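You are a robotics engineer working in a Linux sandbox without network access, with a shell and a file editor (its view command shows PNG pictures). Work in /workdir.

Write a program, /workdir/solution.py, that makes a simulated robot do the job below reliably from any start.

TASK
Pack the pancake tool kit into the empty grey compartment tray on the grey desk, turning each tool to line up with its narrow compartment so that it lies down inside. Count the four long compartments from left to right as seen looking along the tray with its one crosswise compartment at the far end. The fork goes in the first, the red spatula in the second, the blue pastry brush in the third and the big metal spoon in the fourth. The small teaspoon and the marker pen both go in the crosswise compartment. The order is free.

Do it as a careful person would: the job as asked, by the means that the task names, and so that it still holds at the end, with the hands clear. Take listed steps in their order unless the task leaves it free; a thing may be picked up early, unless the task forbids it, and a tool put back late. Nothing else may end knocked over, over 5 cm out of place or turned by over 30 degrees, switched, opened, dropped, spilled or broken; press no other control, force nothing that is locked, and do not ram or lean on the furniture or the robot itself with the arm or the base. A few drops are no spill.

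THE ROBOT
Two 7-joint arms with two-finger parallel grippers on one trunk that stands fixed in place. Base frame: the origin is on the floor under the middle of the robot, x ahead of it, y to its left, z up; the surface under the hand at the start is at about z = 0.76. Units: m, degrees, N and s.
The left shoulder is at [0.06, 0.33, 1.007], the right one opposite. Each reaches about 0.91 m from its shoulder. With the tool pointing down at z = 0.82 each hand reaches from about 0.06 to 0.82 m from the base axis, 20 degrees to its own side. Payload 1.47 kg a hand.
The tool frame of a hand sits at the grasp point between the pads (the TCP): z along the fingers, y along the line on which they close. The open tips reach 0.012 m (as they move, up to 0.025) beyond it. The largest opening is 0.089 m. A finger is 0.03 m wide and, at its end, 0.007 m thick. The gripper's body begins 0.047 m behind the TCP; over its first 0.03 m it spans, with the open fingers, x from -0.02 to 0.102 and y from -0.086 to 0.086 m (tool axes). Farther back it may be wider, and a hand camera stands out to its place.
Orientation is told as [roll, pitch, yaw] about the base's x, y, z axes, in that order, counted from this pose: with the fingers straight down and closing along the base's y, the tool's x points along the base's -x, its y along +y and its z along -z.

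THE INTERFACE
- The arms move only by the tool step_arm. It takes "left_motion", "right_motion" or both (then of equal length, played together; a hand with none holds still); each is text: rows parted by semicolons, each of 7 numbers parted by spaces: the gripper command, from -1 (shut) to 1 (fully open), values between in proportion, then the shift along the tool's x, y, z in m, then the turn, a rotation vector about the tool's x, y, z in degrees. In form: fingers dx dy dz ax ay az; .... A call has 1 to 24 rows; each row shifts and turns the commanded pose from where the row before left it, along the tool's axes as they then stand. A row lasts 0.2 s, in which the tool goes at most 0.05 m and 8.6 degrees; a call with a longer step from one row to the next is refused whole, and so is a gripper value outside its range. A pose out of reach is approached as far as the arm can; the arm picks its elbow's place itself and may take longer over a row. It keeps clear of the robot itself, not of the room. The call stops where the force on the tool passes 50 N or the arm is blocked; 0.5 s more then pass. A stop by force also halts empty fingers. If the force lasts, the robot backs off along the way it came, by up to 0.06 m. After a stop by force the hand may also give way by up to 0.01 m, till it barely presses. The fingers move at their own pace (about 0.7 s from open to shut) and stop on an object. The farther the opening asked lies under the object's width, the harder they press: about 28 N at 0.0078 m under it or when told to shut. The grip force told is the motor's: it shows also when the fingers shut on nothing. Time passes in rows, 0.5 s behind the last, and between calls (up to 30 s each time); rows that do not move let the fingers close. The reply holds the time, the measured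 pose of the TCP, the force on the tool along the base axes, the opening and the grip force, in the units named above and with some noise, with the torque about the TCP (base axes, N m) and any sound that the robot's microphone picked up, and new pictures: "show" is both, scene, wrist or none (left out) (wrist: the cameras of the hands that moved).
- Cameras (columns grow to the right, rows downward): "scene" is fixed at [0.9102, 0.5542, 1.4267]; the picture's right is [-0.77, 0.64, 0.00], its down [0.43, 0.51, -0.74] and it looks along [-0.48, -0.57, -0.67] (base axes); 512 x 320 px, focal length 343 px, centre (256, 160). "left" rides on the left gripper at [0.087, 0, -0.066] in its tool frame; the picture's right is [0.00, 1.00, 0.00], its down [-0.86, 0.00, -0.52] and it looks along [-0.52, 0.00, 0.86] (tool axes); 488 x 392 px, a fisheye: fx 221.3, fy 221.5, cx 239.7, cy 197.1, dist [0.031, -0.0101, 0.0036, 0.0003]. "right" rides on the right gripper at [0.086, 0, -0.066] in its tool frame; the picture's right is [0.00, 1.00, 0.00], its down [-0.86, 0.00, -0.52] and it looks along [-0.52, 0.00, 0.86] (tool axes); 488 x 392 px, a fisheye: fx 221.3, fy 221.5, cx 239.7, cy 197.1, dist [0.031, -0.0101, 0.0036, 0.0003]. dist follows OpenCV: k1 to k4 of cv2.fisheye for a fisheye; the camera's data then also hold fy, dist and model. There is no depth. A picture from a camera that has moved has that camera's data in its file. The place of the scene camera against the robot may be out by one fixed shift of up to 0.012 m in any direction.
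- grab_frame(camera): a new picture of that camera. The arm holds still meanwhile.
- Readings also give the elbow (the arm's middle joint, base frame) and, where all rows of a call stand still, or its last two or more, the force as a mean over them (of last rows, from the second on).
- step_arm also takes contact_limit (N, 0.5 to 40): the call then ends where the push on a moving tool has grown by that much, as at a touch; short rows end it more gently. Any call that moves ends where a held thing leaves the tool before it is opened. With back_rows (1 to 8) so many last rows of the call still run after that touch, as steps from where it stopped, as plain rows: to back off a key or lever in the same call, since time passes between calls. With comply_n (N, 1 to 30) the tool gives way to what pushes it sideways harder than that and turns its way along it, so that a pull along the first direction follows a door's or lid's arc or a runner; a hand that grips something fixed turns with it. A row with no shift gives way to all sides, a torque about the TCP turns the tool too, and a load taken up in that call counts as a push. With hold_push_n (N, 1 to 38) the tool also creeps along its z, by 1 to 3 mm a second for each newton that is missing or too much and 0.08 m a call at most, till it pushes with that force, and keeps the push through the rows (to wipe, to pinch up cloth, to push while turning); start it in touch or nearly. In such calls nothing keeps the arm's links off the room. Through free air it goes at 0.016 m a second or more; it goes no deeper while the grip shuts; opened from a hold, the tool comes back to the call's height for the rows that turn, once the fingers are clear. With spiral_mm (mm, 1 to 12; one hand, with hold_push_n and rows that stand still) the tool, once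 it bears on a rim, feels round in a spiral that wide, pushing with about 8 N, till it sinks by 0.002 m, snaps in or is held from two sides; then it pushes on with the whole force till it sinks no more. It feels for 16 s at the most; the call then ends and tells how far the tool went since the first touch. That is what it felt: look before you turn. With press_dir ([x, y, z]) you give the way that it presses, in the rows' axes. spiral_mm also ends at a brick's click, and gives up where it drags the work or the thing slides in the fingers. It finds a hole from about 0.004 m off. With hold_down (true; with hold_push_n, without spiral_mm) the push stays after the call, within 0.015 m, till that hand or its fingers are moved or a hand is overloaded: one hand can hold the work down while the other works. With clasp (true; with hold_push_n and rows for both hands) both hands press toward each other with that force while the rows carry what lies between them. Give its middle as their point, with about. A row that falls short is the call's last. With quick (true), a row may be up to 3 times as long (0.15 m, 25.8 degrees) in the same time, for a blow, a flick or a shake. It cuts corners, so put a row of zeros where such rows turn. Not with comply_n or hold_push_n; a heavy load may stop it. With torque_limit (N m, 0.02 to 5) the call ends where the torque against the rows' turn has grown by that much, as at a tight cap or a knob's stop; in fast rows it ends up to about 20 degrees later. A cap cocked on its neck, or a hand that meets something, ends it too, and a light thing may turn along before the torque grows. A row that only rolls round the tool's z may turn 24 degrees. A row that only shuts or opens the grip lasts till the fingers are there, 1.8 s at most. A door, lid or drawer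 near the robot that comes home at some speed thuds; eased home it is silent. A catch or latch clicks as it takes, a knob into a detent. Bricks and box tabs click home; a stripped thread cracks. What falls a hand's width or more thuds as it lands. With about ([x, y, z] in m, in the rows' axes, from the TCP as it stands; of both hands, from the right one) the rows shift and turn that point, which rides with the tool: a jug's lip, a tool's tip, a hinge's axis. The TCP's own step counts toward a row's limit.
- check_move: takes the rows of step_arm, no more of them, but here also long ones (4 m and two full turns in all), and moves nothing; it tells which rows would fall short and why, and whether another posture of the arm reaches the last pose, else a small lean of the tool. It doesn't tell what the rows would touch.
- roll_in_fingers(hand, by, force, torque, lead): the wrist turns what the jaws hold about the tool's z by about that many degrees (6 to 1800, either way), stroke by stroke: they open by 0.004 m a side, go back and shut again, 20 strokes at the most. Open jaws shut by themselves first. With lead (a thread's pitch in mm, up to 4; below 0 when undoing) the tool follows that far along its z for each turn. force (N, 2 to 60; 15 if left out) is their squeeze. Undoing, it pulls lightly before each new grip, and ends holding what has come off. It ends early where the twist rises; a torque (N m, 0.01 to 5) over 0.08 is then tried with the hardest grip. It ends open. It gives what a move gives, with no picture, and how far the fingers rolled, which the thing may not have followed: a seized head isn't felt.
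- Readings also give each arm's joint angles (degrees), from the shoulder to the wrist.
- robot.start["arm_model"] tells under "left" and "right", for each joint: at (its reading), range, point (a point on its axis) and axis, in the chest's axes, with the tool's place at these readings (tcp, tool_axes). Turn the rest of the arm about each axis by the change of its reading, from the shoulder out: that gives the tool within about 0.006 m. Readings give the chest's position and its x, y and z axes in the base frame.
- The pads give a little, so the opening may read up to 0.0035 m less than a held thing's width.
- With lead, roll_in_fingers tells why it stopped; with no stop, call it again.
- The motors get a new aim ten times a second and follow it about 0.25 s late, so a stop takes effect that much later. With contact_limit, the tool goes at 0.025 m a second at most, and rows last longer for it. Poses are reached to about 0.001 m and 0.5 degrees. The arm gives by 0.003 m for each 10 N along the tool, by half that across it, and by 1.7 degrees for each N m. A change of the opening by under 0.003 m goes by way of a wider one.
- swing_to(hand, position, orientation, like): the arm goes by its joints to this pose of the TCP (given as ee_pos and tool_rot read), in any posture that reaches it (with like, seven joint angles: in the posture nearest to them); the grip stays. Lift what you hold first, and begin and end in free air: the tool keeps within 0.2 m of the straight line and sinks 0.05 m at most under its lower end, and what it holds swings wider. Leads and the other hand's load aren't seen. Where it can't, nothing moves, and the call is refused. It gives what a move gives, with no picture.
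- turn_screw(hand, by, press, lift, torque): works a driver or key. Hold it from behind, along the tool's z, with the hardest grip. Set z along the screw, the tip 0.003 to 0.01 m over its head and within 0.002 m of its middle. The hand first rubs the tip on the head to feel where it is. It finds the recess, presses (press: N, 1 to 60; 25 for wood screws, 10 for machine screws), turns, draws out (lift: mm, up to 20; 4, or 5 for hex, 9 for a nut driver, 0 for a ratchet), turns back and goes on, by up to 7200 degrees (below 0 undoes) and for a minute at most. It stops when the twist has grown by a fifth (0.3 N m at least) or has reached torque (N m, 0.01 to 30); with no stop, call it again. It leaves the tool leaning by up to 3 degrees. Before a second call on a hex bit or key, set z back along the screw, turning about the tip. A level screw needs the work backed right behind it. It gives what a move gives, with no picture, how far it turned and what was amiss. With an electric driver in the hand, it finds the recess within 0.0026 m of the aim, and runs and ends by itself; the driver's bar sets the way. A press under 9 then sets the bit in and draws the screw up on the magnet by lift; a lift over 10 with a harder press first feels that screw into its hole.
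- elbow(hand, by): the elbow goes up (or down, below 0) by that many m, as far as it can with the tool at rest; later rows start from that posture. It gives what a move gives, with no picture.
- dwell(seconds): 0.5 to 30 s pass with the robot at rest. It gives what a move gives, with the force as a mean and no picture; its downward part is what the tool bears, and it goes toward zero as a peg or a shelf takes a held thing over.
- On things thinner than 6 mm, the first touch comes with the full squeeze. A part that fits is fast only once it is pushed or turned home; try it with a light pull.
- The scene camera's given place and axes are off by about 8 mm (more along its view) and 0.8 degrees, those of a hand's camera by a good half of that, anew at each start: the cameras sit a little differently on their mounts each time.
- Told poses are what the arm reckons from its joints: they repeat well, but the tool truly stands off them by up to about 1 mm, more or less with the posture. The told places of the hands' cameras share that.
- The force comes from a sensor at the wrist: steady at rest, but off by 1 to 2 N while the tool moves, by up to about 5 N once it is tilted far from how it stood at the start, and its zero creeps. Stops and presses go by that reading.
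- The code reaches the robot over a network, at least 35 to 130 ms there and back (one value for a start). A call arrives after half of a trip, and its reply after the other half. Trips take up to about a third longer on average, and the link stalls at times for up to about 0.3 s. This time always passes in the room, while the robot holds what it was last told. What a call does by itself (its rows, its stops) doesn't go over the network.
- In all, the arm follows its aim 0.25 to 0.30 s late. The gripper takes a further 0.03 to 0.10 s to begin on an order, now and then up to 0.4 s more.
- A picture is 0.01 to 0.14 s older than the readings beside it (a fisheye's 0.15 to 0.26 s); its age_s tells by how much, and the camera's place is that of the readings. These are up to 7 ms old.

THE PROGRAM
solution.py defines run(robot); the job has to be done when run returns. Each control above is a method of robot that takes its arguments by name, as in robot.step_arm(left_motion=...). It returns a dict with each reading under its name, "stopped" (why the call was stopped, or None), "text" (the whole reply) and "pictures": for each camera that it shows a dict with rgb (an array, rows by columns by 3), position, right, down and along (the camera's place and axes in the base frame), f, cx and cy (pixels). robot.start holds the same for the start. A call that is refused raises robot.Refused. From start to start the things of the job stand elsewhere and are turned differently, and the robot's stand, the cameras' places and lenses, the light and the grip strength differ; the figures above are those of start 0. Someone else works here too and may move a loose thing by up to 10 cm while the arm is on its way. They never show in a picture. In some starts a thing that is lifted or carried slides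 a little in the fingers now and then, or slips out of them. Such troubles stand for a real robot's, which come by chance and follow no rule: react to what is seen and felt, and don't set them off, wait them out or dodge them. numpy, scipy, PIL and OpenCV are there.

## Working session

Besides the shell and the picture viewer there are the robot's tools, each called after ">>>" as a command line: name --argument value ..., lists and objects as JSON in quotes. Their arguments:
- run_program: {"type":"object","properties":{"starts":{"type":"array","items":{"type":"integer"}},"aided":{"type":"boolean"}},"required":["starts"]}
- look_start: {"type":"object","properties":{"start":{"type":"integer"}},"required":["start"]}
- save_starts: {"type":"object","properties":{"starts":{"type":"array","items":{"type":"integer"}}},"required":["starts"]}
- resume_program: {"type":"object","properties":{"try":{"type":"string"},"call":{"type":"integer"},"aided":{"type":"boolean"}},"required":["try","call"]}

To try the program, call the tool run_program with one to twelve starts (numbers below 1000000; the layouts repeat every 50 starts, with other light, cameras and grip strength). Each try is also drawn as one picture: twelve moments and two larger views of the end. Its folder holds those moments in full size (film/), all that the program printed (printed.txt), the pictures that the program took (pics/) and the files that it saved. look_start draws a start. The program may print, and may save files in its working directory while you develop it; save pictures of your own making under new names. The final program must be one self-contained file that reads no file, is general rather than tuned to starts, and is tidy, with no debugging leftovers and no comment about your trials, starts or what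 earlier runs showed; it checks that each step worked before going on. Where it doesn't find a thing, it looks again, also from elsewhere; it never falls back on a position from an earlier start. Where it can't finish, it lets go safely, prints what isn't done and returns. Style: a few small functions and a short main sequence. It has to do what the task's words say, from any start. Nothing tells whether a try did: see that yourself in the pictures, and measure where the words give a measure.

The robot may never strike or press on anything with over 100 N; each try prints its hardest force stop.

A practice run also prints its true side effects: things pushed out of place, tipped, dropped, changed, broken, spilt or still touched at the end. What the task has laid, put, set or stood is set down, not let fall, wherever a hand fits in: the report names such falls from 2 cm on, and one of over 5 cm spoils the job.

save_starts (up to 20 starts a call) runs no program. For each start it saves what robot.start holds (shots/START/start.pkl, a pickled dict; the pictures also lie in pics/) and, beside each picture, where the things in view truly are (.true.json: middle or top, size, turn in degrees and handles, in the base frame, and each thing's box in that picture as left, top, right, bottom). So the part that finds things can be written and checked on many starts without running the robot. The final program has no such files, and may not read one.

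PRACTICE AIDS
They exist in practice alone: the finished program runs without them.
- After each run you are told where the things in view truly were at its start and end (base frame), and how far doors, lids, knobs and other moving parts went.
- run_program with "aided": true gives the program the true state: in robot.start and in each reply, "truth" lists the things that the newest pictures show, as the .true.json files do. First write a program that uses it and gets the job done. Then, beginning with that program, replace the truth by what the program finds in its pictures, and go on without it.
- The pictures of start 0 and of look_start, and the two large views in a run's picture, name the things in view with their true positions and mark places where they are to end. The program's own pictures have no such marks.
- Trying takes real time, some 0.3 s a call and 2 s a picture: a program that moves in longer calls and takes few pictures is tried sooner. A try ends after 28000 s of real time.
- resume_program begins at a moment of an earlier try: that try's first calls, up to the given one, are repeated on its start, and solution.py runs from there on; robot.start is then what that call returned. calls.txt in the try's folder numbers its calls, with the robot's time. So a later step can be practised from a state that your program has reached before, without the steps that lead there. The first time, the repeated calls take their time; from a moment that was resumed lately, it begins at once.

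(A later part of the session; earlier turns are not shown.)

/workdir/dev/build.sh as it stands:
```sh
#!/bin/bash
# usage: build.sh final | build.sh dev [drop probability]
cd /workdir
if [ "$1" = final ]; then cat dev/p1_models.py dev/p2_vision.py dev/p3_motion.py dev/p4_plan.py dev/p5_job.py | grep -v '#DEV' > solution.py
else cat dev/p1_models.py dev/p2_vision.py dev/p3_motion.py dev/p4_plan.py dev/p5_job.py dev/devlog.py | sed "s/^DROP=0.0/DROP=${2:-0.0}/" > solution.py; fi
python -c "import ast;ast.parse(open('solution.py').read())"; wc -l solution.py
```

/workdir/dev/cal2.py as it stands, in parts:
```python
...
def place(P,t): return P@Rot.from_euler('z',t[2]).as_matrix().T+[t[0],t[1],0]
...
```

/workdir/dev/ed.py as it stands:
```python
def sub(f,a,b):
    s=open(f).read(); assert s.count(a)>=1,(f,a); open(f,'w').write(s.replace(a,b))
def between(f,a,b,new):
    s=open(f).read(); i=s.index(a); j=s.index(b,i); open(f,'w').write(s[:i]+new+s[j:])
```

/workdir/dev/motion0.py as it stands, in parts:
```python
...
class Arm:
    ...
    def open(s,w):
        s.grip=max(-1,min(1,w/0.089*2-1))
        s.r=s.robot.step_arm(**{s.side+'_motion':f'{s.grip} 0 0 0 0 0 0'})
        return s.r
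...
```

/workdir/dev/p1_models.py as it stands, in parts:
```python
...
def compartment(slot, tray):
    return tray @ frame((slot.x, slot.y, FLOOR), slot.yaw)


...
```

```bash
cd /workdir/dev && python - <<'E'
from ed import *
between('p1_models.py','The hand cameras find','Poses are 4x4','''The hand cameras find the tray and the tools. Each tool is then looked at from
close by, gripped by its handle, lined up with its compartment, lowered till it
touches the floor and looked at again. A tool that cannot be lifted where it
lies is first drawn to a handier place. The job is done once a whole round finds
every tool lying in its compartment.

''')
E
python mock.py 0 35 46 47 9 24; cd ..; dev/build.sh final; awk '{ if (length($0)>112) print FILENAME": "FNR": "length($0) }' solution.py; grep -n -i "dev\b\|open(\|pickle\|truth" solution.py; python -m pyflakes solution.py 2>&1 | head; diff solution_v1_final.py solution.py
```

```text
0 137 6 0.6384
pastry brush: it slipped out of the fingers
35 157 6 0.6394
46 127 6 0.6413
teaspoon: it slipped out of the fingers
47 141 6 0.6398
red spatula: it slipped out of the fingers
9 118 6 0.644
24 134 6 0.6307
1116 solution.py
python3.13: No module named pyflakes
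5c5,6
< touches the floor and looked at again. The job is done once a whole round finds
---
> touches the floor and looked at again. A tool that cannot be lifted where it
> lies is first drawn to a handier place. The job is done once a whole round finds
29a31
> LOW = 0.02                                   # height of a carried tool over the open desk
713a716
> FAR = 0.75                                   # from this far off a shoulder, the hand has to lean out
786a790,803
> def beside_tray(tool, pick, tray, others):
>     """The hand's pose once it has brought a tool low over the desk, away from its edges, up to the tray."""
>     obstacles = np.vstack([apply(tray, WALL_FACES), others])
>     hand, step = raised(pick.hand, LOW), frame((tray - pick.hand)[:3, 3] * (0.01, 0.01, 0))
>     for _ in range(100):
>         ahead = step @ hand
>         room = min(tool.gap(within(ahead @ pick.in_hand, obstacles)).min(),
>                    clearance(ahead, pick.opening, obstacles))
>         if room < 0.012 or pick.arm.strain(ahead) == np.inf:
>             break
>         hand = ahead
>     return hand
> 
> 
804a822,837
> def rake_plan(tool, pose, arms, walls):
>     """A way to set the shut finger tips behind a tool that lies far out, or else on it, and draw it nearer."""
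>     if any(np.linalg.norm((pose[:3, 3] - arm.shoulder)[:2]) < FAR for arm in arms):
>         return None
>     plans, spots = [], np.linspace(-0.8, 0.8, 17) * tool.end
>     for arm, x, lean, behind, pull in itertools.product(arms, spots, range(20, 56, 5), (1, 0), (0.06, 0.03)):
>         spot = apply(pose, (x, 0, 0))
>         outward = frame(spot, bearing(spot - arm.shoulder))
>         hook = frame((behind * (tool.half(x) + 8 * MM), 0, 0), 180, pitch=lean) @ DOWN @ frame((0.015, 0, -TIP))
>         hand, place = outward @ hook, outward @ frame((-pull, 0, 0)) @ hook
>         if arm.strain(hand) < np.inf and min(clearance(hand, 0, walls), clearance(place, 0, walls)) > 5 * MM:
>             cost = 500 * (abs(x) - pull) + lean - 40 * behind + arm.strain(hand)
>             plans.append(Plan(cost, "rake", Pick(0, arm, None, 0, hand, None, False), place))
>     return cheapest(plans)
> 
> 
955c988,989
<             plan, self.misses = drag_plan(tool, pose, self.arms, walls), 0
---
>             plan = rake_plan(tool, pose, self.arms, walls) or drag_plan(tool, pose, self.arms, walls)
>             self.misses = 0
980,982c1014,1016
<         """Lift the tool, see that its compartment is still there, and lay it down inside."""
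<         arm = self.arm
<         arm.move(raised(arm.pose, 0.02), step=0.01)
---
>         """Bring the tool low over the desk to the tray, see that this is still there, and lay it inside."""
>         arm, beside = self.arm, beside_tray(tool, plan.pick, self.tray, self.others(tool))
>         arm.move(raised(arm.pose, LOW), beside, step=0.015)
1011a1046,1052
>     def rake(self, start, end):
>         """Set the finger tips down behind the tool and draw it along the desk."""
>         arm = self.arm
>         arm.move(raised(start, 0.03), step=0.02)
>         arm.feel(raised(start, -5 * MM))
>         arm.feel(frame((end - start)[:3, 3]) @ arm.pose, force=12)
> 
1029a1071,1072
>             if plan.action == "rake":
>                 return self.rake(pick.hand, plan.place)
```

>>> run_program --starts '[296,297,281,274,294,259,253,277,250,273,262,289]'

```text
start 296: the program ran to its end; ended at 653 s after 197 calls; force stops 0; side effects: none; picture: runs/024_start296/film.png
truly, at the start (base frame, m): fork middle [0.323, -0.097, 0.771], turned -87.0 degrees; cutlery top [0.428, -0.033, 0.764], turned 0.0 degrees; silicone spatula middle [0.483, 0.301, 0.766], turned 8.0 degrees; cutlery top [0.496, -0.033, 0.764], turned 0.0 degrees; pastry brush middle [0.4, 0.21, 0.766], turned 0.0 degrees; cutlery top [0.564, -0.033, 0.764], turned 0.0 degrees; spoon middle [0.863, -0.227, 0.769], turned 77.0 degrees; cutlery top [0.632, -0.033, 0.764], turned 0.0 degrees; teaspoon middle [0.571, -0.286, 0.767], turned -45.0 degrees; cutlery top [0.53, 0.138, 0.764], turned 0.0 degrees; marker pen middle [0.77, 0.134, 0.769], turned 61.0 degrees; cutlery tray middle [0.53, 0.0, 0.785], turned 0.0 degrees
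truly, at the end (base frame, m): fork middle [0.429, -0.029, 0.775], turned -90.0 degrees; cutlery top [0.428, -0.032, 0.764], turned 0.0 degrees; silicone spatula middle [0.497, -0.032, 0.77], turned -90.0 degrees; cutlery top [0.496, -0.032, 0.764], turned 0.0 degrees; pastry brush middle [0.565, -0.031, 0.77], turned -90.0 degrees; cutlery top [0.564, -0.032, 0.764], turned 0.0 degrees; spoon middle [0.631, -0.032, 0.773], turned 95.0 degrees; cutlery top [0.632, -0.032, 0.764], turned 0.0 degrees; teaspoon middle [0.58, 0.146, 0.771], turned -5.0 degrees; cutlery top [0.53, 0.139, 0.764], turned 0.0 degrees; marker pen middle [0.478, 0.136, 0.773], turned -5.0 degrees
pastry brush: it slipped out of the fingers

start 297: the program ran to its end; ended at 755 s after 231 calls; force stops 0; side effects: none; picture: runs/024_start297/film.png
truly, at the start (base frame, m): fork middle [0.379, -0.193, 0.771], turned 177.0 degrees; cutlery top [0.433, 0.096, 0.764], turned -86.0 degrees; silicone spatula middle [0.485, 0.323, 0.766], turned -156.0 degrees; cutlery top [0.438, 0.029, 0.764], turned -86.0 degrees; pastry brush middle [0.436, 0.204, 0.766], turned 178.0 degrees; cutlery top [0.442, -0.039, 0.764], turned -86.0 degrees; spoon middle [0.775, -0.162, 0.769], turned -128.0 degrees; cutlery top [0.447, -0.107, 0.764], turned -86.0 degrees; teaspoon middle [0.412, -0.305, 0.767], turned 49.0 degrees; cutlery top [0.611, 0.007, 0.764], turned -86.0 degrees; marker pen middle [0.783, 0.171, 0.769], turned 12.0 degrees; cutlery tray middle [0.473, -0.003, 0.785], turned -86.0 degrees
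truly, at the end (base frame, m): fork middle [0.435, 0.099, 0.775], turned -176.0 degrees; cutlery top [0.433, 0.096, 0.764], turned -86.0 degrees; silicone spatula middle [0.436, 0.029, 0.77], turned -176.0 degrees; cutlery top [0.438, 0.029, 0.764], turned -86.0 degrees; pastry brush middle [0.435, -0.039, 0.769], turned -176.0 degrees; cutlery top [0.442, -0.039, 0.764], turned -86.0 degrees; spoon middle [0.45, -0.107, 0.773], turned -176.0 degrees; cutlery top [0.447, -0.107, 0.764], turned -86.0 degrees; teaspoon middle [0.601, 0.06, 0.771], turned 88.0 degrees; cutlery top [0.611, 0.007, 0.764], turned -86.0 degrees; marker pen middle [0.616, -0.045, 0.773], turned -91.0 degrees; bottle cap middle [0.698, 0.615, 1.075], turned 20.0 degrees; water bottle middle [0.698, 0.615, 0.92], turned 20.0 degrees
big spoon: stopped in row 11 (right hand): the held thing left the tool; the commanded pose is now the measured one
pastry brush: it slipped out of the fingers
pastry brush: stopped in row 9 (left hand): the held thing left the tool; the commanded pose is now the measured one

start 281: the program ran to its end; ended at 634 s after 182 calls; force stops 0; side effects: none; picture: runs/024_start281/film.png
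truly, at the start (base frame, m): fork middle [0.4, -0.26, 0.771], turned 0.0 degrees; cutlery top [0.428, -0.083, 0.764], turned 0.0 degrees; silicone spatula middle [0.45, 0.25, 0.766], turned 0.0 degrees; cutlery top [0.496, -0.083, 0.764], turned 0.0 degrees; pastry brush middle [0.275, 0.054, 0.766], turned -99.0 degrees; cutlery top [0.564, -0.083, 0.764], turned 0.0 degrees; spoon middle [0.848, -0.27, 0.769], turned -64.0 degrees; teaspoon middle [0.44, -0.355, 0.767], turned -178.0 degrees; cutlery top [0.53, 0.088, 0.764], turned 0.0 degrees; marker pen middle [0.807, 0.106, 0.769], turned -114.0 degrees; cutlery tray middle [0.53, -0.05, 0.785], turned 0.0 degrees
truly, at the end (base frame, m): fork middle [0.427, -0.085, 0.775], turned 91.0 degrees; cutlery top [0.428, -0.083, 0.764], turned 0.0 degrees; silicone spatula middle [0.496, -0.083, 0.77], turned -90.0 degrees; cutlery top [0.496, -0.083, 0.764], turned 0.0 degrees; pastry brush middle [0.564, -0.081, 0.77], turned -90.0 degrees; cutlery top [0.564, -0.083, 0.764], turned 0.0 degrees; spoon middle [0.633, -0.084, 0.773], turned 88.0 degrees; cutlery top [0.632, -0.083, 0.764], turned 0.0 degrees; teaspoon middle [0.479, 0.083, 0.771], turned 174.0 degrees; cutlery top [0.53, 0.088, 0.764], turned 0.0 degrees; marker pen middle [0.58, 0.089, 0.773], turned -5.0 degrees; water bottle middle [0.698, 0.565, 0.92], turned 20.0 degrees

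start 274: the program ran to its end; ended at 637 s after 183 calls; force stops 0; side effects: none; picture: runs/024_start274/film.png
truly, at the start (base frame, m): fork middle [0.569, -0.344, 0.771], turned -158.0 degrees; cutlery top [0.412, 0.031, 0.764], turned -92.0 degrees; silicone spatula middle [0.45, 0.25, 0.766], turned 0.0 degrees; cutlery top [0.41, -0.037, 0.764], turned -92.0 degrees; pastry brush middle [0.4, 0.16, 0.766], turned 0.0 degrees; cutlery top [0.407, -0.105, 0.764], turned -92.0 degrees; spoon middle [0.839, -0.347, 0.769], turned 141.0 degrees; cutlery top [0.404, -0.172, 0.764], turned -92.0 degrees; teaspoon middle [0.335, -0.353, 0.767], turned -4.0 degrees; cutlery top [0.579, -0.078, 0.764], turned -92.0 degrees; marker pen middle [0.765, 0.091, 0.769], turned -133.0 degrees; cutlery tray middle [0.441, -0.072, 0.785], turned -92.0 degrees
truly, at the end (base frame, m): fork middle [0.416, 0.032, 0.775], turned 177.0 degrees; cutlery top [0.412, 0.031, 0.764], turned -92.0 degrees; silicone spatula middle [0.408, -0.033, 0.77], turned -2.0 degrees; cutlery top [0.41, -0.037, 0.764], turned -92.0 degrees; pastry brush middle [0.409, -0.103, 0.77], turned -2.0 degrees; cutlery top [0.407, -0.105, 0.764], turned -92.0 degrees; spoon middle [0.407, -0.171, 0.773], turned 178.0 degrees; cutlery top [0.404, -0.172, 0.764], turned -92.0 degrees; teaspoon middle [0.575, -0.026, 0.771], turned 82.0 degrees; cutlery top [0.579, -0.078, 0.764], turned -92.0 degrees; marker pen middle [0.58, -0.132, 0.773], turned 83.0 degrees; water bottle middle [0.698, 0.565, 0.92], turned 20.0 degrees

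start 294: the program ran to its end; ended at 652 s after 196 calls; force stops 0; side effects: none; picture: runs/024_start294/film.png
truly, at the start (base frame, m): fork middle [0.594, -0.282, 0.771], turned -135.0 degrees; cutlery top [0.428, -0.033, 0.764], turned 0.0 degrees; silicone spatula middle [0.45, 0.3, 0.766], turned 0.0 degrees; cutlery top [0.496, -0.033, 0.764], turned 0.0 degrees; pastry brush middle [0.4, 0.21, 0.766], turned 0.0 degrees; cutlery top [0.564, -0.033, 0.764], turned 0.0 degrees; spoon middle [0.834, -0.11, 0.769], turned -45.0 degrees; cutlery top [0.632, -0.033, 0.764], turned 0.0 degrees; teaspoon middle [0.328, -0.311, 0.767], turned 11.0 degrees; cutlery top [0.53, 0.138, 0.764], turned 0.0 degrees; marker pen middle [0.78, 0.122, 0.769], turned -107.0 degrees; cutlery tray middle [0.53, 0.0, 0.785], turned 0.0 degrees
truly, at the end (base frame, m): fork middle [0.428, -0.033, 0.775], turned -90.0 degrees; cutlery top [0.428, -0.033, 0.764], turned 0.0 degrees; silicone spatula middle [0.497, -0.033, 0.77], turned -90.0 degrees; cutlery top [0.496, -0.033, 0.764], turned 0.0 degrees; pastry brush middle [0.566, -0.032, 0.77], turned -90.0 degrees; cutlery top [0.564, -0.033, 0.764], turned 0.0 degrees; spoon middle [0.634, -0.036, 0.773], turned 87.0 degrees; cutlery top [0.632, -0.033, 0.764], turned 0.0 degrees; teaspoon middle [0.582, 0.144, 0.771], turned -5.0 degrees; cutlery top [0.53, 0.138, 0.764], turned 0.0 degrees; marker pen middle [0.478, 0.137, 0.773], turned -4.0 degrees
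fork: the fingers did not close on its handle

start 259: the program ran to its end; ended at 926 s after 281 calls; force stops 0; side effects: none; picture: runs/024_start259/film.png
truly, at the start (base frame, m): fork middle [0.36, -0.126, 0.771], turned -109.0 degrees; cutlery top [0.478, -0.083, 0.764], turned 0.0 degrees; silicone spatula middle [0.556, 0.251, 0.766], turned -166.0 degrees; cutlery top [0.546, -0.083, 0.764], turned 0.0 degrees; pastry brush middle [0.45, 0.16, 0.766], turned 0.0 degrees; cutlery top [0.614, -0.083, 0.764], turned 0.0 degrees; spoon middle [0.894, -0.319, 0.769], turned -108.0 degrees; teaspoon middle [0.585, -0.351, 0.767], turned 175.0 degrees; cutlery top [0.58, 0.088, 0.764], turned 0.0 degrees; marker pen middle [0.779, 0.095, 0.769], turned -110.0 degrees; cutlery tray middle [0.58, -0.05, 0.785], turned 0.0 degrees
truly, at the end (base frame, m): fork middle [0.477, -0.079, 0.775], turned -90.0 degrees; cutlery top [0.478, -0.083, 0.764], turned 0.0 degrees; silicone spatula middle [0.547, -0.082, 0.77], turned 90.0 degrees; cutlery top [0.546, -0.083, 0.764], turned 0.0 degrees; pastry brush middle [0.614, -0.082, 0.77], turned -90.0 degrees; cutlery top [0.614, -0.083, 0.764], turned 0.0 degrees; spoon middle [0.681, -0.08, 0.773], turned -90.0 degrees; cutlery top [0.682, -0.083, 0.764], turned 0.0 degrees; teaspoon middle [0.529, 0.082, 0.771], turned 175.0 degrees; cutlery top [0.58, 0.088, 0.764], turned 0.0 degrees; marker pen middle [0.629, 0.09, 0.773], turned -5.0 degrees; water bottle middle [0.748, 0.565, 0.92], turned 20.0 degrees
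big spoon: the fingers did not close on its handle
big spoon: the fingers cannot get at it

start 253: the program ran to its end; ended at 649 s after 205 calls; force stops 0; side effects: none; picture: runs/024_start253/film.png
truly, at the start (base frame, m): fork middle [0.341, 0.004, 0.771], turned 99.0 degrees; cutlery top [0.428, 0.017, 0.764], turned 0.0 degrees; silicone spatula middle [0.45, 0.35, 0.766], turned 0.0 degrees; cutlery top [0.496, 0.017, 0.764], turned 0.0 degrees; pastry brush middle [0.479, 0.29, 0.766], turned 179.0 degrees; cutlery top [0.564, 0.017, 0.764], turned 0.0 degrees; spoon middle [0.831, -0.06, 0.769], turned 164.0 degrees; cutlery top [0.632, 0.017, 0.764], turned 0.0 degrees; teaspoon middle [0.545, -0.253, 0.767], turned -179.0 degrees; cutlery top [0.53, 0.188, 0.764], turned 0.0 degrees; marker pen middle [0.82, 0.181, 0.769], turned -28.0 degrees; cutlery tray middle [0.53, 0.05, 0.785], turned 0.0 degrees
truly, at the end (base frame, m): fork middle [0.426, -0.01, 0.775], turned 87.0 degrees; cutlery top [0.428, 0.017, 0.764], turned 0.0 degrees; silicone spatula middle [0.494, 0.019, 0.77], turned -90.0 degrees; cutlery top [0.496, 0.017, 0.764], turned 0.0 degrees; pastry brush middle [0.563, 0.022, 0.77], turned 90.0 degrees; cutlery top [0.564, 0.017, 0.764], turned 0.0 degrees; spoon middle [0.629, 0.02, 0.773], turned -90.0 degrees; cutlery top [0.632, 0.017, 0.764], turned 0.0 degrees; teaspoon middle [0.477, 0.183, 0.771], turned 174.0 degrees; cutlery top [0.53, 0.188, 0.764], turned 0.0 degrees; marker pen middle [0.58, 0.19, 0.773], turned -5.0 degrees
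fork: it slipped out of the fingers
teaspoon: the fingers did not close on its handle

start 277: the program ran to its end; ended at 2157 s after 593 calls; force stops 0; side effects: none; picture: runs/024_start277/film.png
truly, at the start (base frame, m): fork middle [0.25, -0.231, 0.771], turned 52.0 degrees; cutlery top [0.378, -0.033, 0.764], turned 0.0 degrees; silicone spatula middle [0.421, 0.303, 0.766], turned 169.0 degrees; cutlery top [0.446, -0.033, 0.764], turned 0.0 degrees; pastry brush middle [0.35, 0.21, 0.766], turned 0.0 degrees; cutlery top [0.514, -0.033, 0.764], turned 0.0 degrees; spoon middle [0.748, -0.201, 0.769], turned -160.0 degrees; cutlery top [0.582, -0.033, 0.764], turned 0.0 degrees; teaspoon middle [0.517, -0.263, 0.767], turned -51.0 degrees; cutlery top [0.48, 0.138, 0.764], turned 0.0 degrees; marker pen middle [0.746, 0.1, 0.769], turned -24.0 degrees; cutlery tray middle [0.48, 0.0, 0.785], turned 0.0 degrees
truly, at the end (base frame, m): fork middle [0.378, -0.034, 0.775], turned 90.0 degrees; cutlery top [0.378, -0.033, 0.764], turned 0.0 degrees; silicone spatula middle [0.448, -0.033, 0.77], turned 89.0 degrees; cutlery top [0.446, -0.033, 0.764], turned 0.0 degrees; pastry brush middle [0.515, -0.035, 0.77], turned -91.0 degrees; cutlery top [0.514, -0.033, 0.764], turned 0.0 degrees; spoon middle [0.62, -0.095, 0.808], turned -139.0 degrees; cutlery top [0.582, -0.033, 0.764], turned 0.0 degrees; teaspoon middle [0.528, 0.143, 0.771], turned -4.0 degrees; cutlery top [0.48, 0.138, 0.764], turned 0.0 degrees; marker pen middle [0.429, 0.134, 0.773], turned -5.0 degrees; water bottle middle [0.648, 0.615, 0.92], turned 20.0 degrees
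teaspoon: stopped in row 11 (right hand): the held thing left the tool; the commanded pose is now the measured one
big spoon: stopped in row 14 (right hand): the held thing left the tool; the commanded pose is now the measured one
big spoon: it was not found
big spoon: it was not found
big spoon: it was not found
big spoon: it was not found
big spoon: it was not found
Not done: the big spoon is not packed (it was not found).

start 250: the program ran to its end; ended at 645 s after 187 calls; force stops 0; side effects: none; picture: runs/024_start250/film.png
truly, at the start (base frame, m): fork middle [0.45, -0.21, 0.771], turned 0.0 degrees; cutlery top [0.478, -0.033, 0.764], turned 0.0 degrees; silicone spatula middle [0.5, 0.3, 0.766], turned 0.0 degrees; cutlery top [0.546, -0.033, 0.764], turned 0.0 degrees; pastry brush middle [0.45, 0.21, 0.766], turned 0.0 degrees; cutlery top [0.614, -0.033, 0.764], turned 0.0 degrees; spoon middle [0.793, -0.208, 0.769], turned 85.0 degrees; cutlery top [0.682, -0.033, 0.764], turned 0.0 degrees; teaspoon middle [0.497, -0.296, 0.767], turned 30.0 degrees; cutlery top [0.58, 0.138, 0.764], turned 0.0 degrees; marker pen middle [0.788, 0.145, 0.769], turned 96.0 degrees; cutlery tray middle [0.58, 0.0, 0.785], turned 0.0 degrees
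truly, at the end (base frame, m): fork middle [0.478, -0.034, 0.775], turned 90.0 degrees; cutlery top [0.478, -0.033, 0.764], turned 0.0 degrees; silicone spatula middle [0.545, -0.033, 0.77], turned -90.0 degrees; cutlery top [0.546, -0.033, 0.764], turned 0.0 degrees; pastry brush middle [0.615, -0.033, 0.77], turned -90.0 degrees; cutlery top [0.614, -0.033, 0.764], turned 0.0 degrees; spoon middle [0.682, -0.034, 0.773], turned 92.0 degrees; cutlery top [0.682, -0.033, 0.764], turned 0.0 degrees; teaspoon middle [0.632, 0.145, 0.771], turned -5.0 degrees; cutlery top [0.58, 0.138, 0.764], turned 0.0 degrees; marker pen middle [0.525, 0.136, 0.773], turned -5.0 degrees

start 273: the program ran to its end; ended at 635 s after 195 calls; force stops 0; side effects: none; picture: runs/024_start273/film.png
truly, at the start (base frame, m): fork middle [0.319, -0.149, 0.771], turned 79.0 degrees; cutlery top [0.428, -0.033, 0.764], turned 0.0 degrees; silicone spatula middle [0.45, 0.3, 0.766], turned 0.0 degrees; cutlery top [0.496, -0.033, 0.764], turned 0.0 degrees; pastry brush middle [0.305, 0.15, 0.766], turned 80.0 degrees; cutlery top [0.564, -0.033, 0.764], turned 0.0 degrees; spoon middle [0.747, -0.254, 0.769], turned 10.0 degrees; cutlery top [0.632, -0.033, 0.764], turned 0.0 degrees; teaspoon middle [0.514, -0.311, 0.767], turned 146.0 degrees; cutlery top [0.53, 0.138, 0.764], turned 0.0 degrees; marker pen middle [0.744, 0.031, 0.769], turned -129.0 degrees; cutlery tray middle [0.53, 0.0, 0.785], turned 0.0 degrees
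truly, at the end (base frame, m): fork middle [0.427, -0.035, 0.775], turned 90.0 degrees; cutlery top [0.428, -0.033, 0.764], turned 0.0 degrees; silicone spatula middle [0.495, -0.032, 0.77], turned -90.0 degrees; cutlery top [0.496, -0.033, 0.764], turned 0.0 degrees; pastry brush middle [0.564, -0.026, 0.77], turned 90.0 degrees; cutlery top [0.564, -0.033, 0.764], turned 0.0 degrees; spoon middle [0.633, -0.034, 0.773], turned 90.0 degrees; cutlery top [0.632, -0.033, 0.764], turned 0.0 degrees; teaspoon middle [0.478, 0.132, 0.771], turned 175.0 degrees; cutlery top [0.53, 0.138, 0.764], turned 0.0 degrees; marker pen middle [0.579, 0.14, 0.773], turned -5.0 degrees; bottle cap middle [0.698, 0.615, 1.075], turned 20.0 degrees; water bottle middle [0.698, 0.615, 0.92], turned 20.0 degrees

start 262: the program ran to its end; ended at 634 s after 188 calls; force stops 0; side effects: none; picture: runs/024_start262/film.png
truly, at the start (base frame, m): fork middle [0.366, -0.198, 0.771], turned -168.0 degrees; cutlery top [0.408, 0.125, 0.764], turned -87.0 degrees; silicone spatula middle [0.45, 0.3, 0.766], turned 0.0 degrees; cutlery top [0.411, 0.057, 0.764], turned -87.0 degrees; pastry brush middle [0.4, 0.21, 0.766], turned 0.0 degrees; cutlery top [0.415, -0.011, 0.764], turned -87.0 degrees; spoon middle [0.792, -0.303, 0.769], turned -6.0 degrees; cutlery top [0.419, -0.079, 0.764], turned -87.0 degrees; teaspoon middle [0.487, -0.275, 0.767], turned 9.0 degrees; cutlery top [0.584, 0.032, 0.764], turned -87.0 degrees; marker pen middle [0.694, 0.152, 0.769], turned -122.0 degrees; cutlery tray middle [0.446, 0.025, 0.785], turned -87.0 degrees
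truly, at the end (base frame, m): fork middle [0.41, 0.125, 0.775], turned -177.0 degrees; cutlery top [0.408, 0.125, 0.764], turned -87.0 degrees; silicone spatula middle [0.41, 0.057, 0.77], turned 3.0 degrees; cutlery top [0.411, 0.057, 0.764], turned -87.0 degrees; pastry brush middle [0.413, -0.01, 0.77], turned 3.0 degrees; cutlery top [0.415, -0.011, 0.764], turned -87.0 degrees; spoon middle [0.417, -0.078, 0.773], turned 4.0 degrees; cutlery top [0.419, -0.079, 0.764], turned -87.0 degrees; teaspoon middle [0.574, 0.086, 0.771], turned 87.0 degrees; cutlery top [0.584, 0.032, 0.764], turned -87.0 degrees; marker pen middle [0.586, -0.018, 0.773], turned -92.0 degrees

start 289: the program ran to its end; ended at 629 s after 186 calls; force stops 0; side effects: none; picture: runs/024_start289/film.png
truly, at the start (base frame, m): fork middle [0.333, 0.003, 0.771], turned 77.0 degrees; cutlery top [0.428, 0.017, 0.764], turned 0.0 degrees; silicone spatula middle [0.497, 0.348, 0.766], turned -11.0 degrees; cutlery top [0.496, 0.017, 0.764], turned 0.0 degrees; pastry brush middle [0.4, 0.26, 0.766], turned 0.0 degrees; cutlery top [0.564, 0.017, 0.764], turned 0.0 degrees; spoon middle [0.793, -0.222, 0.769], turned -21.0 degrees; cutlery top [0.632, 0.017, 0.764], turned 0.0 degrees; teaspoon middle [0.439, -0.225, 0.767], turned -172.0 degrees; cutlery top [0.53, 0.188, 0.764], turned 0.0 degrees; marker pen middle [0.74, 0.068, 0.769], turned 73.0 degrees; cutlery tray middle [0.53, 0.05, 0.785], turned 0.0 degrees
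truly, at the end (base frame, m): fork middle [0.427, 0.015, 0.775], turned 90.0 degrees; cutlery top [0.428, 0.017, 0.764], turned 0.0 degrees; silicone spatula middle [0.495, 0.018, 0.77], turned -90.0 degrees; cutlery top [0.496, 0.017, 0.764], turned 0.0 degrees; pastry brush middle [0.562, 0.018, 0.77], turned -91.0 degrees; cutlery top [0.564, 0.017, 0.764], turned 0.0 degrees; spoon middle [0.631, 0.016, 0.773], turned 90.0 degrees; cutlery top [0.632, 0.017, 0.764], turned 0.0 degrees; teaspoon middle [0.478, 0.182, 0.771], turned 175.0 degrees; cutlery top [0.53, 0.188, 0.764], turned 0.0 degrees; marker pen middle [0.579, 0.189, 0.773], turned -5.0 degrees; bottle cap middle [0.698, 0.665, 1.075], turned 20.0 degrees; water bottle middle [0.698, 0.665, 0.92], turned 20.0 degrees
```

View /workdir/runs/024_start277/film.png

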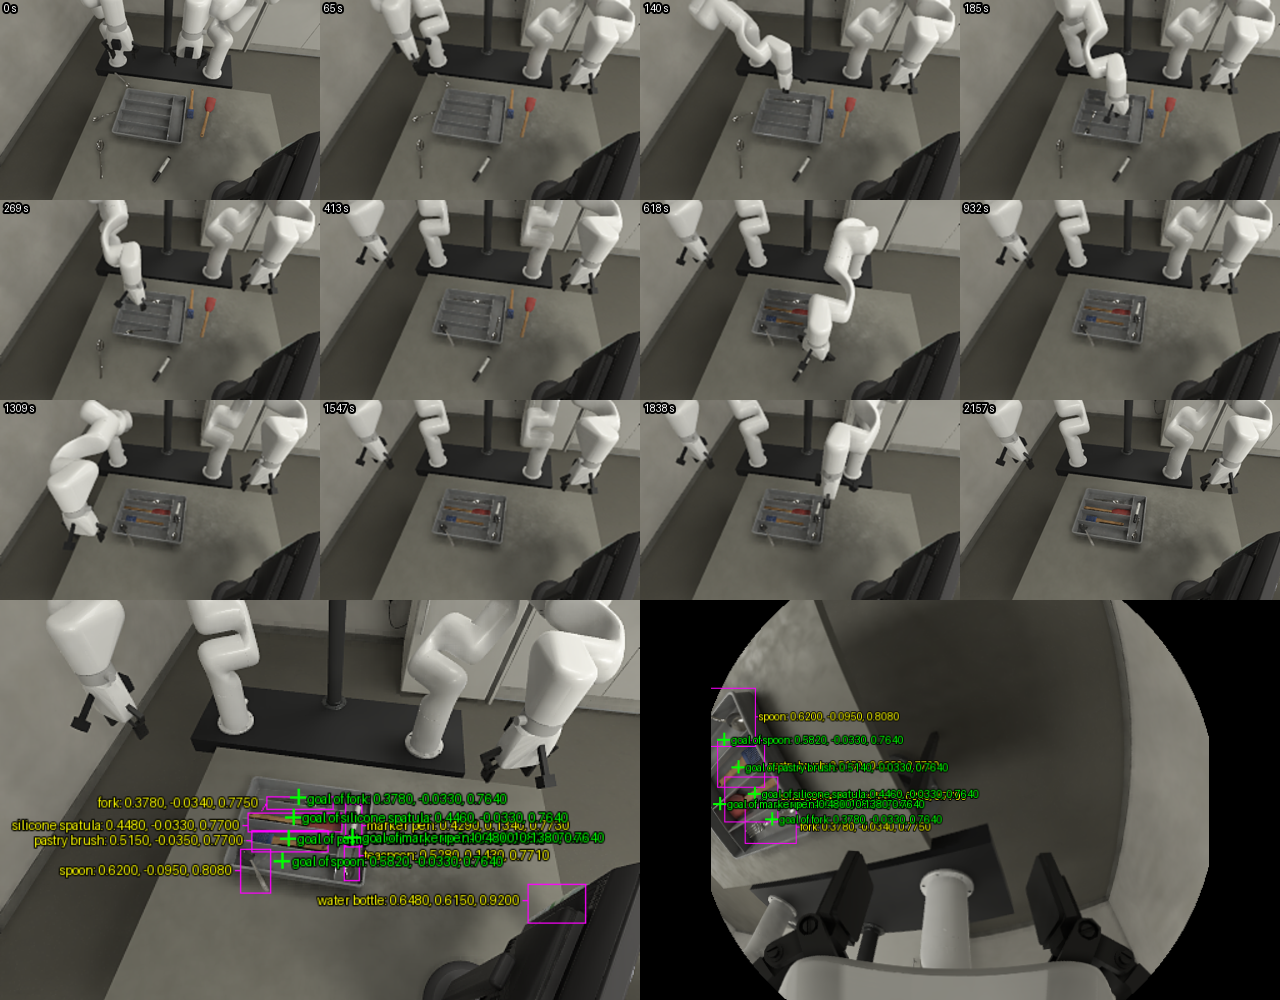

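```bash
cd /workdir && cp solution.py solution_v2_final.py && mkdir -p dev_bak5 && cp dev/p1_models.py dev/p2_vision.py dev/p3_motion.py dev/p4_plan.py dev/p5_job.py dev/devlog.py dev_bak5/ && python - <<'E'
import json,glob,numpy as np
for run in ('024_start277','024_start259'):
    print(run); o=[]
    for f in sorted(glob.glob(f'runs/{run}/pics/*.json')):
        d=json.load(open(f)); p=np.round(np.array(d['position'])*100).astype(int)
        o.append(f"{f.split('/')[-1][:5]}({p[0]},{p[1]},{p[2]-76})")
    print(len(o),' '.join(o))
E
cat dev/common.py; sed -n 222,345p dev/p2_vision.py | grep -n DEV; cat dev/t18.py; cat dev/t17.py
```

```text
024_start277
225 000_l(28,15,39) 000_r(28,-14,39) 000_s(97,13,89) 005_l(32,20,33) 008_l(32,-1,34) 010_l(62,1,30) 013_l(81,18,32) 015_l(51,26,35) 023_r(33,-22,35) 025_r(32,2,33) 028_r(63,-1,32) 030_r(80,-17,33) 033_r(52,-26,35) 036_r(27,-17,21) 038_r(31,-20,21) 046_r(38,4,19) 054_r(35,2,20) 057_r(40,2,20) 060_r(56,-28,20) 062_r(52,-31,20) 072_r(56,6,20) 074_r(55,1,20) 077_r(58,-9,23) 079_r(57,-14,22) 086_r(59,-8,24) 089_r(57,-13,24) 091_r(60,-7,23) 094_r(57,-11,23) 101_r(60,-7,23) 104_r(57,-12,23) 106_r(61,-7,20) 108_r(56,-9,21) 119_l(63,14,18) 124_l(56,17,20) 126_l(56,12,19) 132_r(79,-16,21) 134_r(81,-21,20) 143_r(56,2,20) 145_r(61,2,20) 148_r(38,-3,31) 150_r(45,-4,31) 152_r(51,-3,30) 154_r(58,-4,31) 156_r(48,14,31) 160_l(32,22,34) 162_l(34,-3,32) 164_l(62,-1,31) 166_l(80,17,33) 168_l(51,27,34) 174_r(31,-21,35) 176_r(34,2,33) 178_r(62,-1,29) 180_r(80,-16,33) 185_r(49,-29,33) 189_l(51,31,20) 191_l(51,26,20) 197_l(45,-12,20) 204_l(47,-12,20) 206_l(42,-12,20) 208_l(42,24,20) 210_l(42,19,20) 217_l(52,-8,21) 222_l(54,-9,20) 224_l(49,-10,20) 227_l(78,11,20) 229_l(76,7,21) 235_l(51,13,20) 241_l(46,16,20) 243_l(45,11,19) 245_l(32,22,33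) 247_l(32,-3,32) 249_l(61,0,30) 251_l(81,17,35) 255_l(49,28,34) 259_r(34,-22,33) 263_r(32,3,34) 265_r(62,0,31) 267_r(79,-19,35) 269_r(49,-28,35) 273_r(35,3,21) 275_r(41,2,21) 278_l(56,17,21) 280_l(56,11,20) 283_r(64,-3,23) 285_r(68,-7,23) 288_r(38,-4,31) 290_r(45,-3,31) 292_r(51,-3,30) 294_r(58,-3,30) 296_r(48,14,31) 298_r(65,-5,23) 300_r(68,-8,24) 304_l(31,22,33) 308_l(34,-3,34) 310_l(63,-1,29) 312_l(81,16,35) 314_l(49,28,35) 318_r(64,-4,24) 320_r(67,-8,24) 322_r(32,-21,34) 324_r(32,1,34) 326_r(62,-1,29) 328_r(79,-17,33) 330_r(49,-26,35) 336_r(43,6,21) 338_r(47,5,20) 340_r(49,3,21) 342_r(54,3,20) 344_r(46,16,20) 346_r(45,11,21) 352_l(32,22,34) 354_l(34,-3,33) 356_l(62,1,30) 358_l(79,16,35) 360_l(49,27,34) 365_r(34,-20,35) 367_r(32,1,34) 369_r(63,-1,31) 374_r(80,-17,33) 376_r(49,-28,34) 379_r(35,2,21) 381_r(40,2,21) 387_l(56,16,21) 389_l(56,12,20) 392_r(65,-4,25) 394_r(68,-8,25) 396_r(38,-3,31) 398_r(45,-3,30) 400_r(52,-4,31) 402_r(58,-3,30) 404_r(48,14,31) 408_l(33,21,34) 410_l(34,-3,34) 412_l(61,2,31) 414_l(80,16,33) 418_l(50,28,34) 421_r(32,-22,33) 423_r(34,2,34) 425_r(61,-1,30) 427_r(81,-18,33) 432_r(51,-27,35) 434_r(64,-4,24) 436_r(68,-8,24) 438_r(43,6,21) 440_r(48,6,20) 443_r(49,2,20) 445_r(54,2,21) 447_r(46,15,21) 449_r(45,11,21) 452_l(31,22,33) 456_l(33,-3,33) 458_l(62,0,30) 460_l(79,16,34) 462_l(51,28,34) 466_r(33,-21,34) 470_r(34,1,32) 472_r(62,0,31) 474_r(81,-18,34) 476_r(49,-26,34) 479_r(36,2,20) 481_r(41,2,20) 487_l(56,16,20) 489_l(56,12,21) 491_l(38,-3,30) 493_l(45,-3,30) 495_l(52,-3,30) 497_l(58,-3,30) 499_l(48,14,30) 502_r(65,-4,24) 504_r(68,-8,24) 508_l(32,21,35) 510_l(33,-3,33) 512_l(62,2,30) 514_l(80,16,33) 516_l(52,28,33) 521_r(31,-20,33) 523_r(32,1,34) 525_r(62,0,32) 529_r(81,-16,35) 531_r(50,-28,34) 535_r(43,6,20) 537_r(47,6,20) 539_r(49,2,20) 541_r(54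,3,21) 543_r(46,16,21) 545_r(46,10,20) 550_l(31,21,34) 552_l(33,-3,34) 554_l(61,-1,29) 556_l(81,17,34) 558_l(51,26,34) 566_r(32,-22,34) 568_r(34,2,32) 570_r(62,-1,31) 572_r(80,-18,34) 574_r(49,-27,36) 579_r(36,2,20) 581_r(40,2,21) 586_l(56,16,21) 588_l(56,11,20) 592_r(65,-5,24) 594_r(68,-9,24) 596_r(38,-4,31) 598_r(45,-4,31) 600_r(52,-4,31) 602_r(58,-4,31) 604_r(48,14,30) 607_l(58,16,25) 609_l(57,11,25) 611_l(32,21,33) 613_l(32,-2,32) 615_l(61,1,31) 617_l(81,17,35) 619_l(49,26,33) 623_r(31,-21,33) 625_r(34,2,33) 627_r(63,1,31) 629_r(79,-16,34) 633_r(51,-26,36) 636_r(43,6,20) 638_r(48,6,20) 640_r(49,2,20) 642_r(54,2,20) 644_r(46,16,20) 646_r(45,10,20)
024_start259
104 000_l(36,12,36) 000_r(40,-27,30) 000_s(128,-27,68) 007_l(32,20,33) 010_l(32,-1,34) 012_l(62,1,30) 015_l(81,18,33) 017_l(51,25,35) 022_r(33,-22,35) 024_r(32,1,34) 027_r(61,0,29) 029_r(79,-17,35) 032_r(51,-28,35) 036_r(35,-6,21) 038_r(40,-8,20) 050_l(48,-16,19) 056_l(51,-14,20) 058_l(45,-14,20) 062_r(84,-31,20) 064_r(84,-33,20) 067_r(48,-8,30) 069_r(55,-8,31) 071_r(61,-8,31) 073_r(68,-8,30) 076_r(58,9,31) 079_r(62,-33,20) 081_r(62,-38,20) 091_r(61,7,19) 096_r(56,11,20) 099_r(55,6,20) 102_r(84,-27,20) 104_r(85,-28,20) 112_r(85,-26,21) 114_r(85,-29,20) 116_r(84,-21,21) 119_r(84,-23,20) 122_l(64,30,20) 124_l(65,24,20) 131_l(54,-17,21) 137_l(57,-17,20) 139_l(52,-17,20) 141_l(51,19,20) 144_l(51,13,21) 151_l(61,-13,21) 157_r(59,-2,20) 159_r(64,-2,20) 163_l(76,13,20) 165_l(80,11,20) 173_l(71,8,20) 178_l(66,11,20) 180_l(66,6,20) 183_l(32,22,34) 185_l(34,-2,32) 187_l(63,0,29) 189_l(80,16,33) 191_l(51,26,33) 195_r(33,-20,34) 197_r(32,2,33) 199_r(61,-1,31) 201_r(81,-18,34) 203_r(50,-27,34) 206_r(50,-14,21) 208_r(46,-13,20) 210_r(56,11,21) 212_r(56,5,20) 214_r(80,-32,20) 217_r(80,-31,20) 224_r(84,-21,20) 226_r(85,-23,21)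 229_r(86,-21,20) 231_r(86,-24,20) 239_r(90,-24,20) 241_r(90,-30,20) 248_r(68,-4,23) 253_r(66,-3,20) 255_r(71,-3,20) 257_r(52,1,20) 259_r(58,1,20) 262_r(59,-2,21) 264_r(64,-3,21) 267_l(66,11,20) 269_l(66,6,21) 271_l(34,22,34) 274_l(32,-3,34) 276_l(61,0,31) 278_l(80,16,35) 280_l(49,26,33) 284_r(33,-22,34) 286_r(33,3,35) 288_r(61,0,30) 290_r(81,-17,34) 292_r(49,-26,33) 295_r(50,-14,21) 297_r(45,-14,21) 299_r(57,11,21) 301_r(56,6,22) 303_r(65,-3,20) 305_r(71,-3,21) 307_r(52,2,20) 309_r(58,2,20) 312_r(58,-2,20) 314_r(65,-3,21) 317_l(66,11,21) 319_l(66,7,21)
import json,pickle,os,numpy as np
NAMES={'fork':'fork','spoon':'spoon','teaspoon':'teaspoon','silicone spatula':'spatula','pastry brush':'brush','marker pen':'pen','cutlery tray':'tray'}
def truth(n):
    T={}
    for c in ('scene','left','right'):
        for t in json.load(open(f'/workdir/shots/{n}/pics/000_{c}.true.json'))['things']:
            if t['name']!='cutlery': T[NAMES.get(t['name'],t['name'])]=t
    return T
def start(n): return pickle.load(open(f'/workdir/shots/{n}/start.pkl','rb'))
20:    likeness.last = np.array(cues)[:, 0]  #DEV
92:                find_tools.last.append((score, pose, tool, likeness.last, flat))  #DEV
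101:    find_tools.last = []  #DEV
import pickle,numpy as np
np.set_printoptions(precision=2,suppress=True,linewidth=200)
O=pickle.load(open('/tmp/pen0.pkl','rb'))+pickle.load(open('/tmp/pen1.pkl','rb')); print(len(O))
on=lambda f:abs(f[2][0])<20 and abs(f[2][1])<14 and abs(f[3])<15
near=lambda f:abs(f[2][0])<80 and abs(f[2][1])<30
for k in O[0][4]:
    for close in (1,0):
        S=[o for o in O if ('close' in o[2])==close]
        T=[max([f for f in o[4][k] if on(f)],key=lambda f:f[0],default=(0,0,np.zeros(3),0,0)) for o in S if o[3]>1.2]
        F=[max([f[1] for f in o[4][k] if not near(f)],default=0) for o in S]
        wrong=sum(not on(max(o[4][k],key=lambda f:f[0])) for o in S if o[3]>1.2 and o[4][k])
        print(k,'close' if close else 'far  ',len(T),'true',np.sort([t[1] for t in T])[:7],'med',round(np.median([t[1] for t in T]),2),'false',np.sort(F)[::-1][:6],'wrong',wrong,'sloped',sum(abs(t[4])>6 for t in T))
from off import *
import off,glob
cv2.setNumThreads(1)
pen=TOOLS[5]
def variants(v):
    rgb=np.ascontiguousarray(v.picture['rgb']); ppm=v.picture['f']/max(v.position[2]-DESK,.1); L=v.maps['level']; grey=cv2.cvtColor(rgb,cv2.COLOR_RGB2GRAY)
    broad=L-np.log(cv2.medianBlur(grey,int(.07*ppm)|1)+np.float32(8)); G=L-typical(L); N=v.maps['neutral']
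    W={'a':ramp(broad,.1,.35)*N,'b':ramp(np.minimum(broad,G),.1,.4)*N,'c':ramp((broad+G)/2,.15,.5)*N}
    B={'l':ramp(-broad,.25,.55)*N,'g':ramp(-np.minimum(broad,G),.25,.6)*N}
    return {w+b:(W[w],B[b]) for w,b in ('al','ag','bg','cg')}
src=open('p2_vision.py').read(); i=src.index('def colour_maps'); j=src.index('class View'); exec(src[i:j].replace('"level": level','"neutral": neutral, "level": level'),off.__dict__)
out=[]
for name in sys.argv[2:]:
    R=Run(name); last={}
    for tag,g in R.groups('survey|close marker|close teasp'):
        T=R.D[g[-1]][4]; key=(tag,R.D[g[0]][0],tuple(np.round(T['marker pen']['centre'],2)),tuple(np.round(T['teaspoon']['centre'],1)) if 'tea' in tag else 0)
        if key in last or len(g)<2 or len(g)>5: continue
        last[key]=1; V=R.views(g); tray=R.tray_at(g[-1]); X=[variants(v) for v in V]; res={}
        tp=frame((*T['marker pen']['centre'][:2],T['marker pen']['centre'][2]-.009),T['marker pen']['yaw'])
        for k in X[0]:
            for v,x in zip(V,X): v.maps['white'],v.maps['black']=x[k]
            find_tools.last=[]; pen.least=.25; F=[]
            for f in candidates([pen],V,tray,{}):
                if sum(v.sees(apply(f.pose,pen.edge),tray).mean() for v in V)>.7:
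                    s=[q[0] for q in find_tools.last if q[1] is f.pose][0]; F.append((f.merit,s*f.trust,within(tp,f.pose[:3,3])*1000,(bearing(f.pose[:3,0])-T['marker pen']['yaw']+180)%360-180,np.degrees(np.arcsin(f.pose[2,0]))))
            res[k]=F
        out.append((name,g[0],tag,sum(v.sees(apply(tp,pen.edge),tray).mean() for v in V),res))
pickle.dump(out,open(f'/tmp/pen{sys.argv[1]}.pkl','wb'))
```

```bash
cd /workdir && python - <<'E'
from PIL import Image
def sheet(run,names,out,cols=2):
    ims=[Image.open(f'runs/{run}/pics/{n}.png').crop((70,0,410,270)).resize((510,405),Image.BICUBIC) for n in names]
    W,H=ims[0].size; S=Image.new('RGB',(W*cols,H*((len(ims)+cols-1)//cols)))
    for k,i in enumerate(ims): S.paste(i,(k%cols*W,k//cols*H))
    S.save(out)
sheet('024_start277',['143_right','283_right','285_right','178_right','154_right','180_right'],'/tmp/a.png',3)
sheet('024_start259',['102_right','112_right','116_right','214_right','224_right','229_right','239_right','062_right','253_right'],'/tmp/b.png',3)
E
```

```text
(no output)
```

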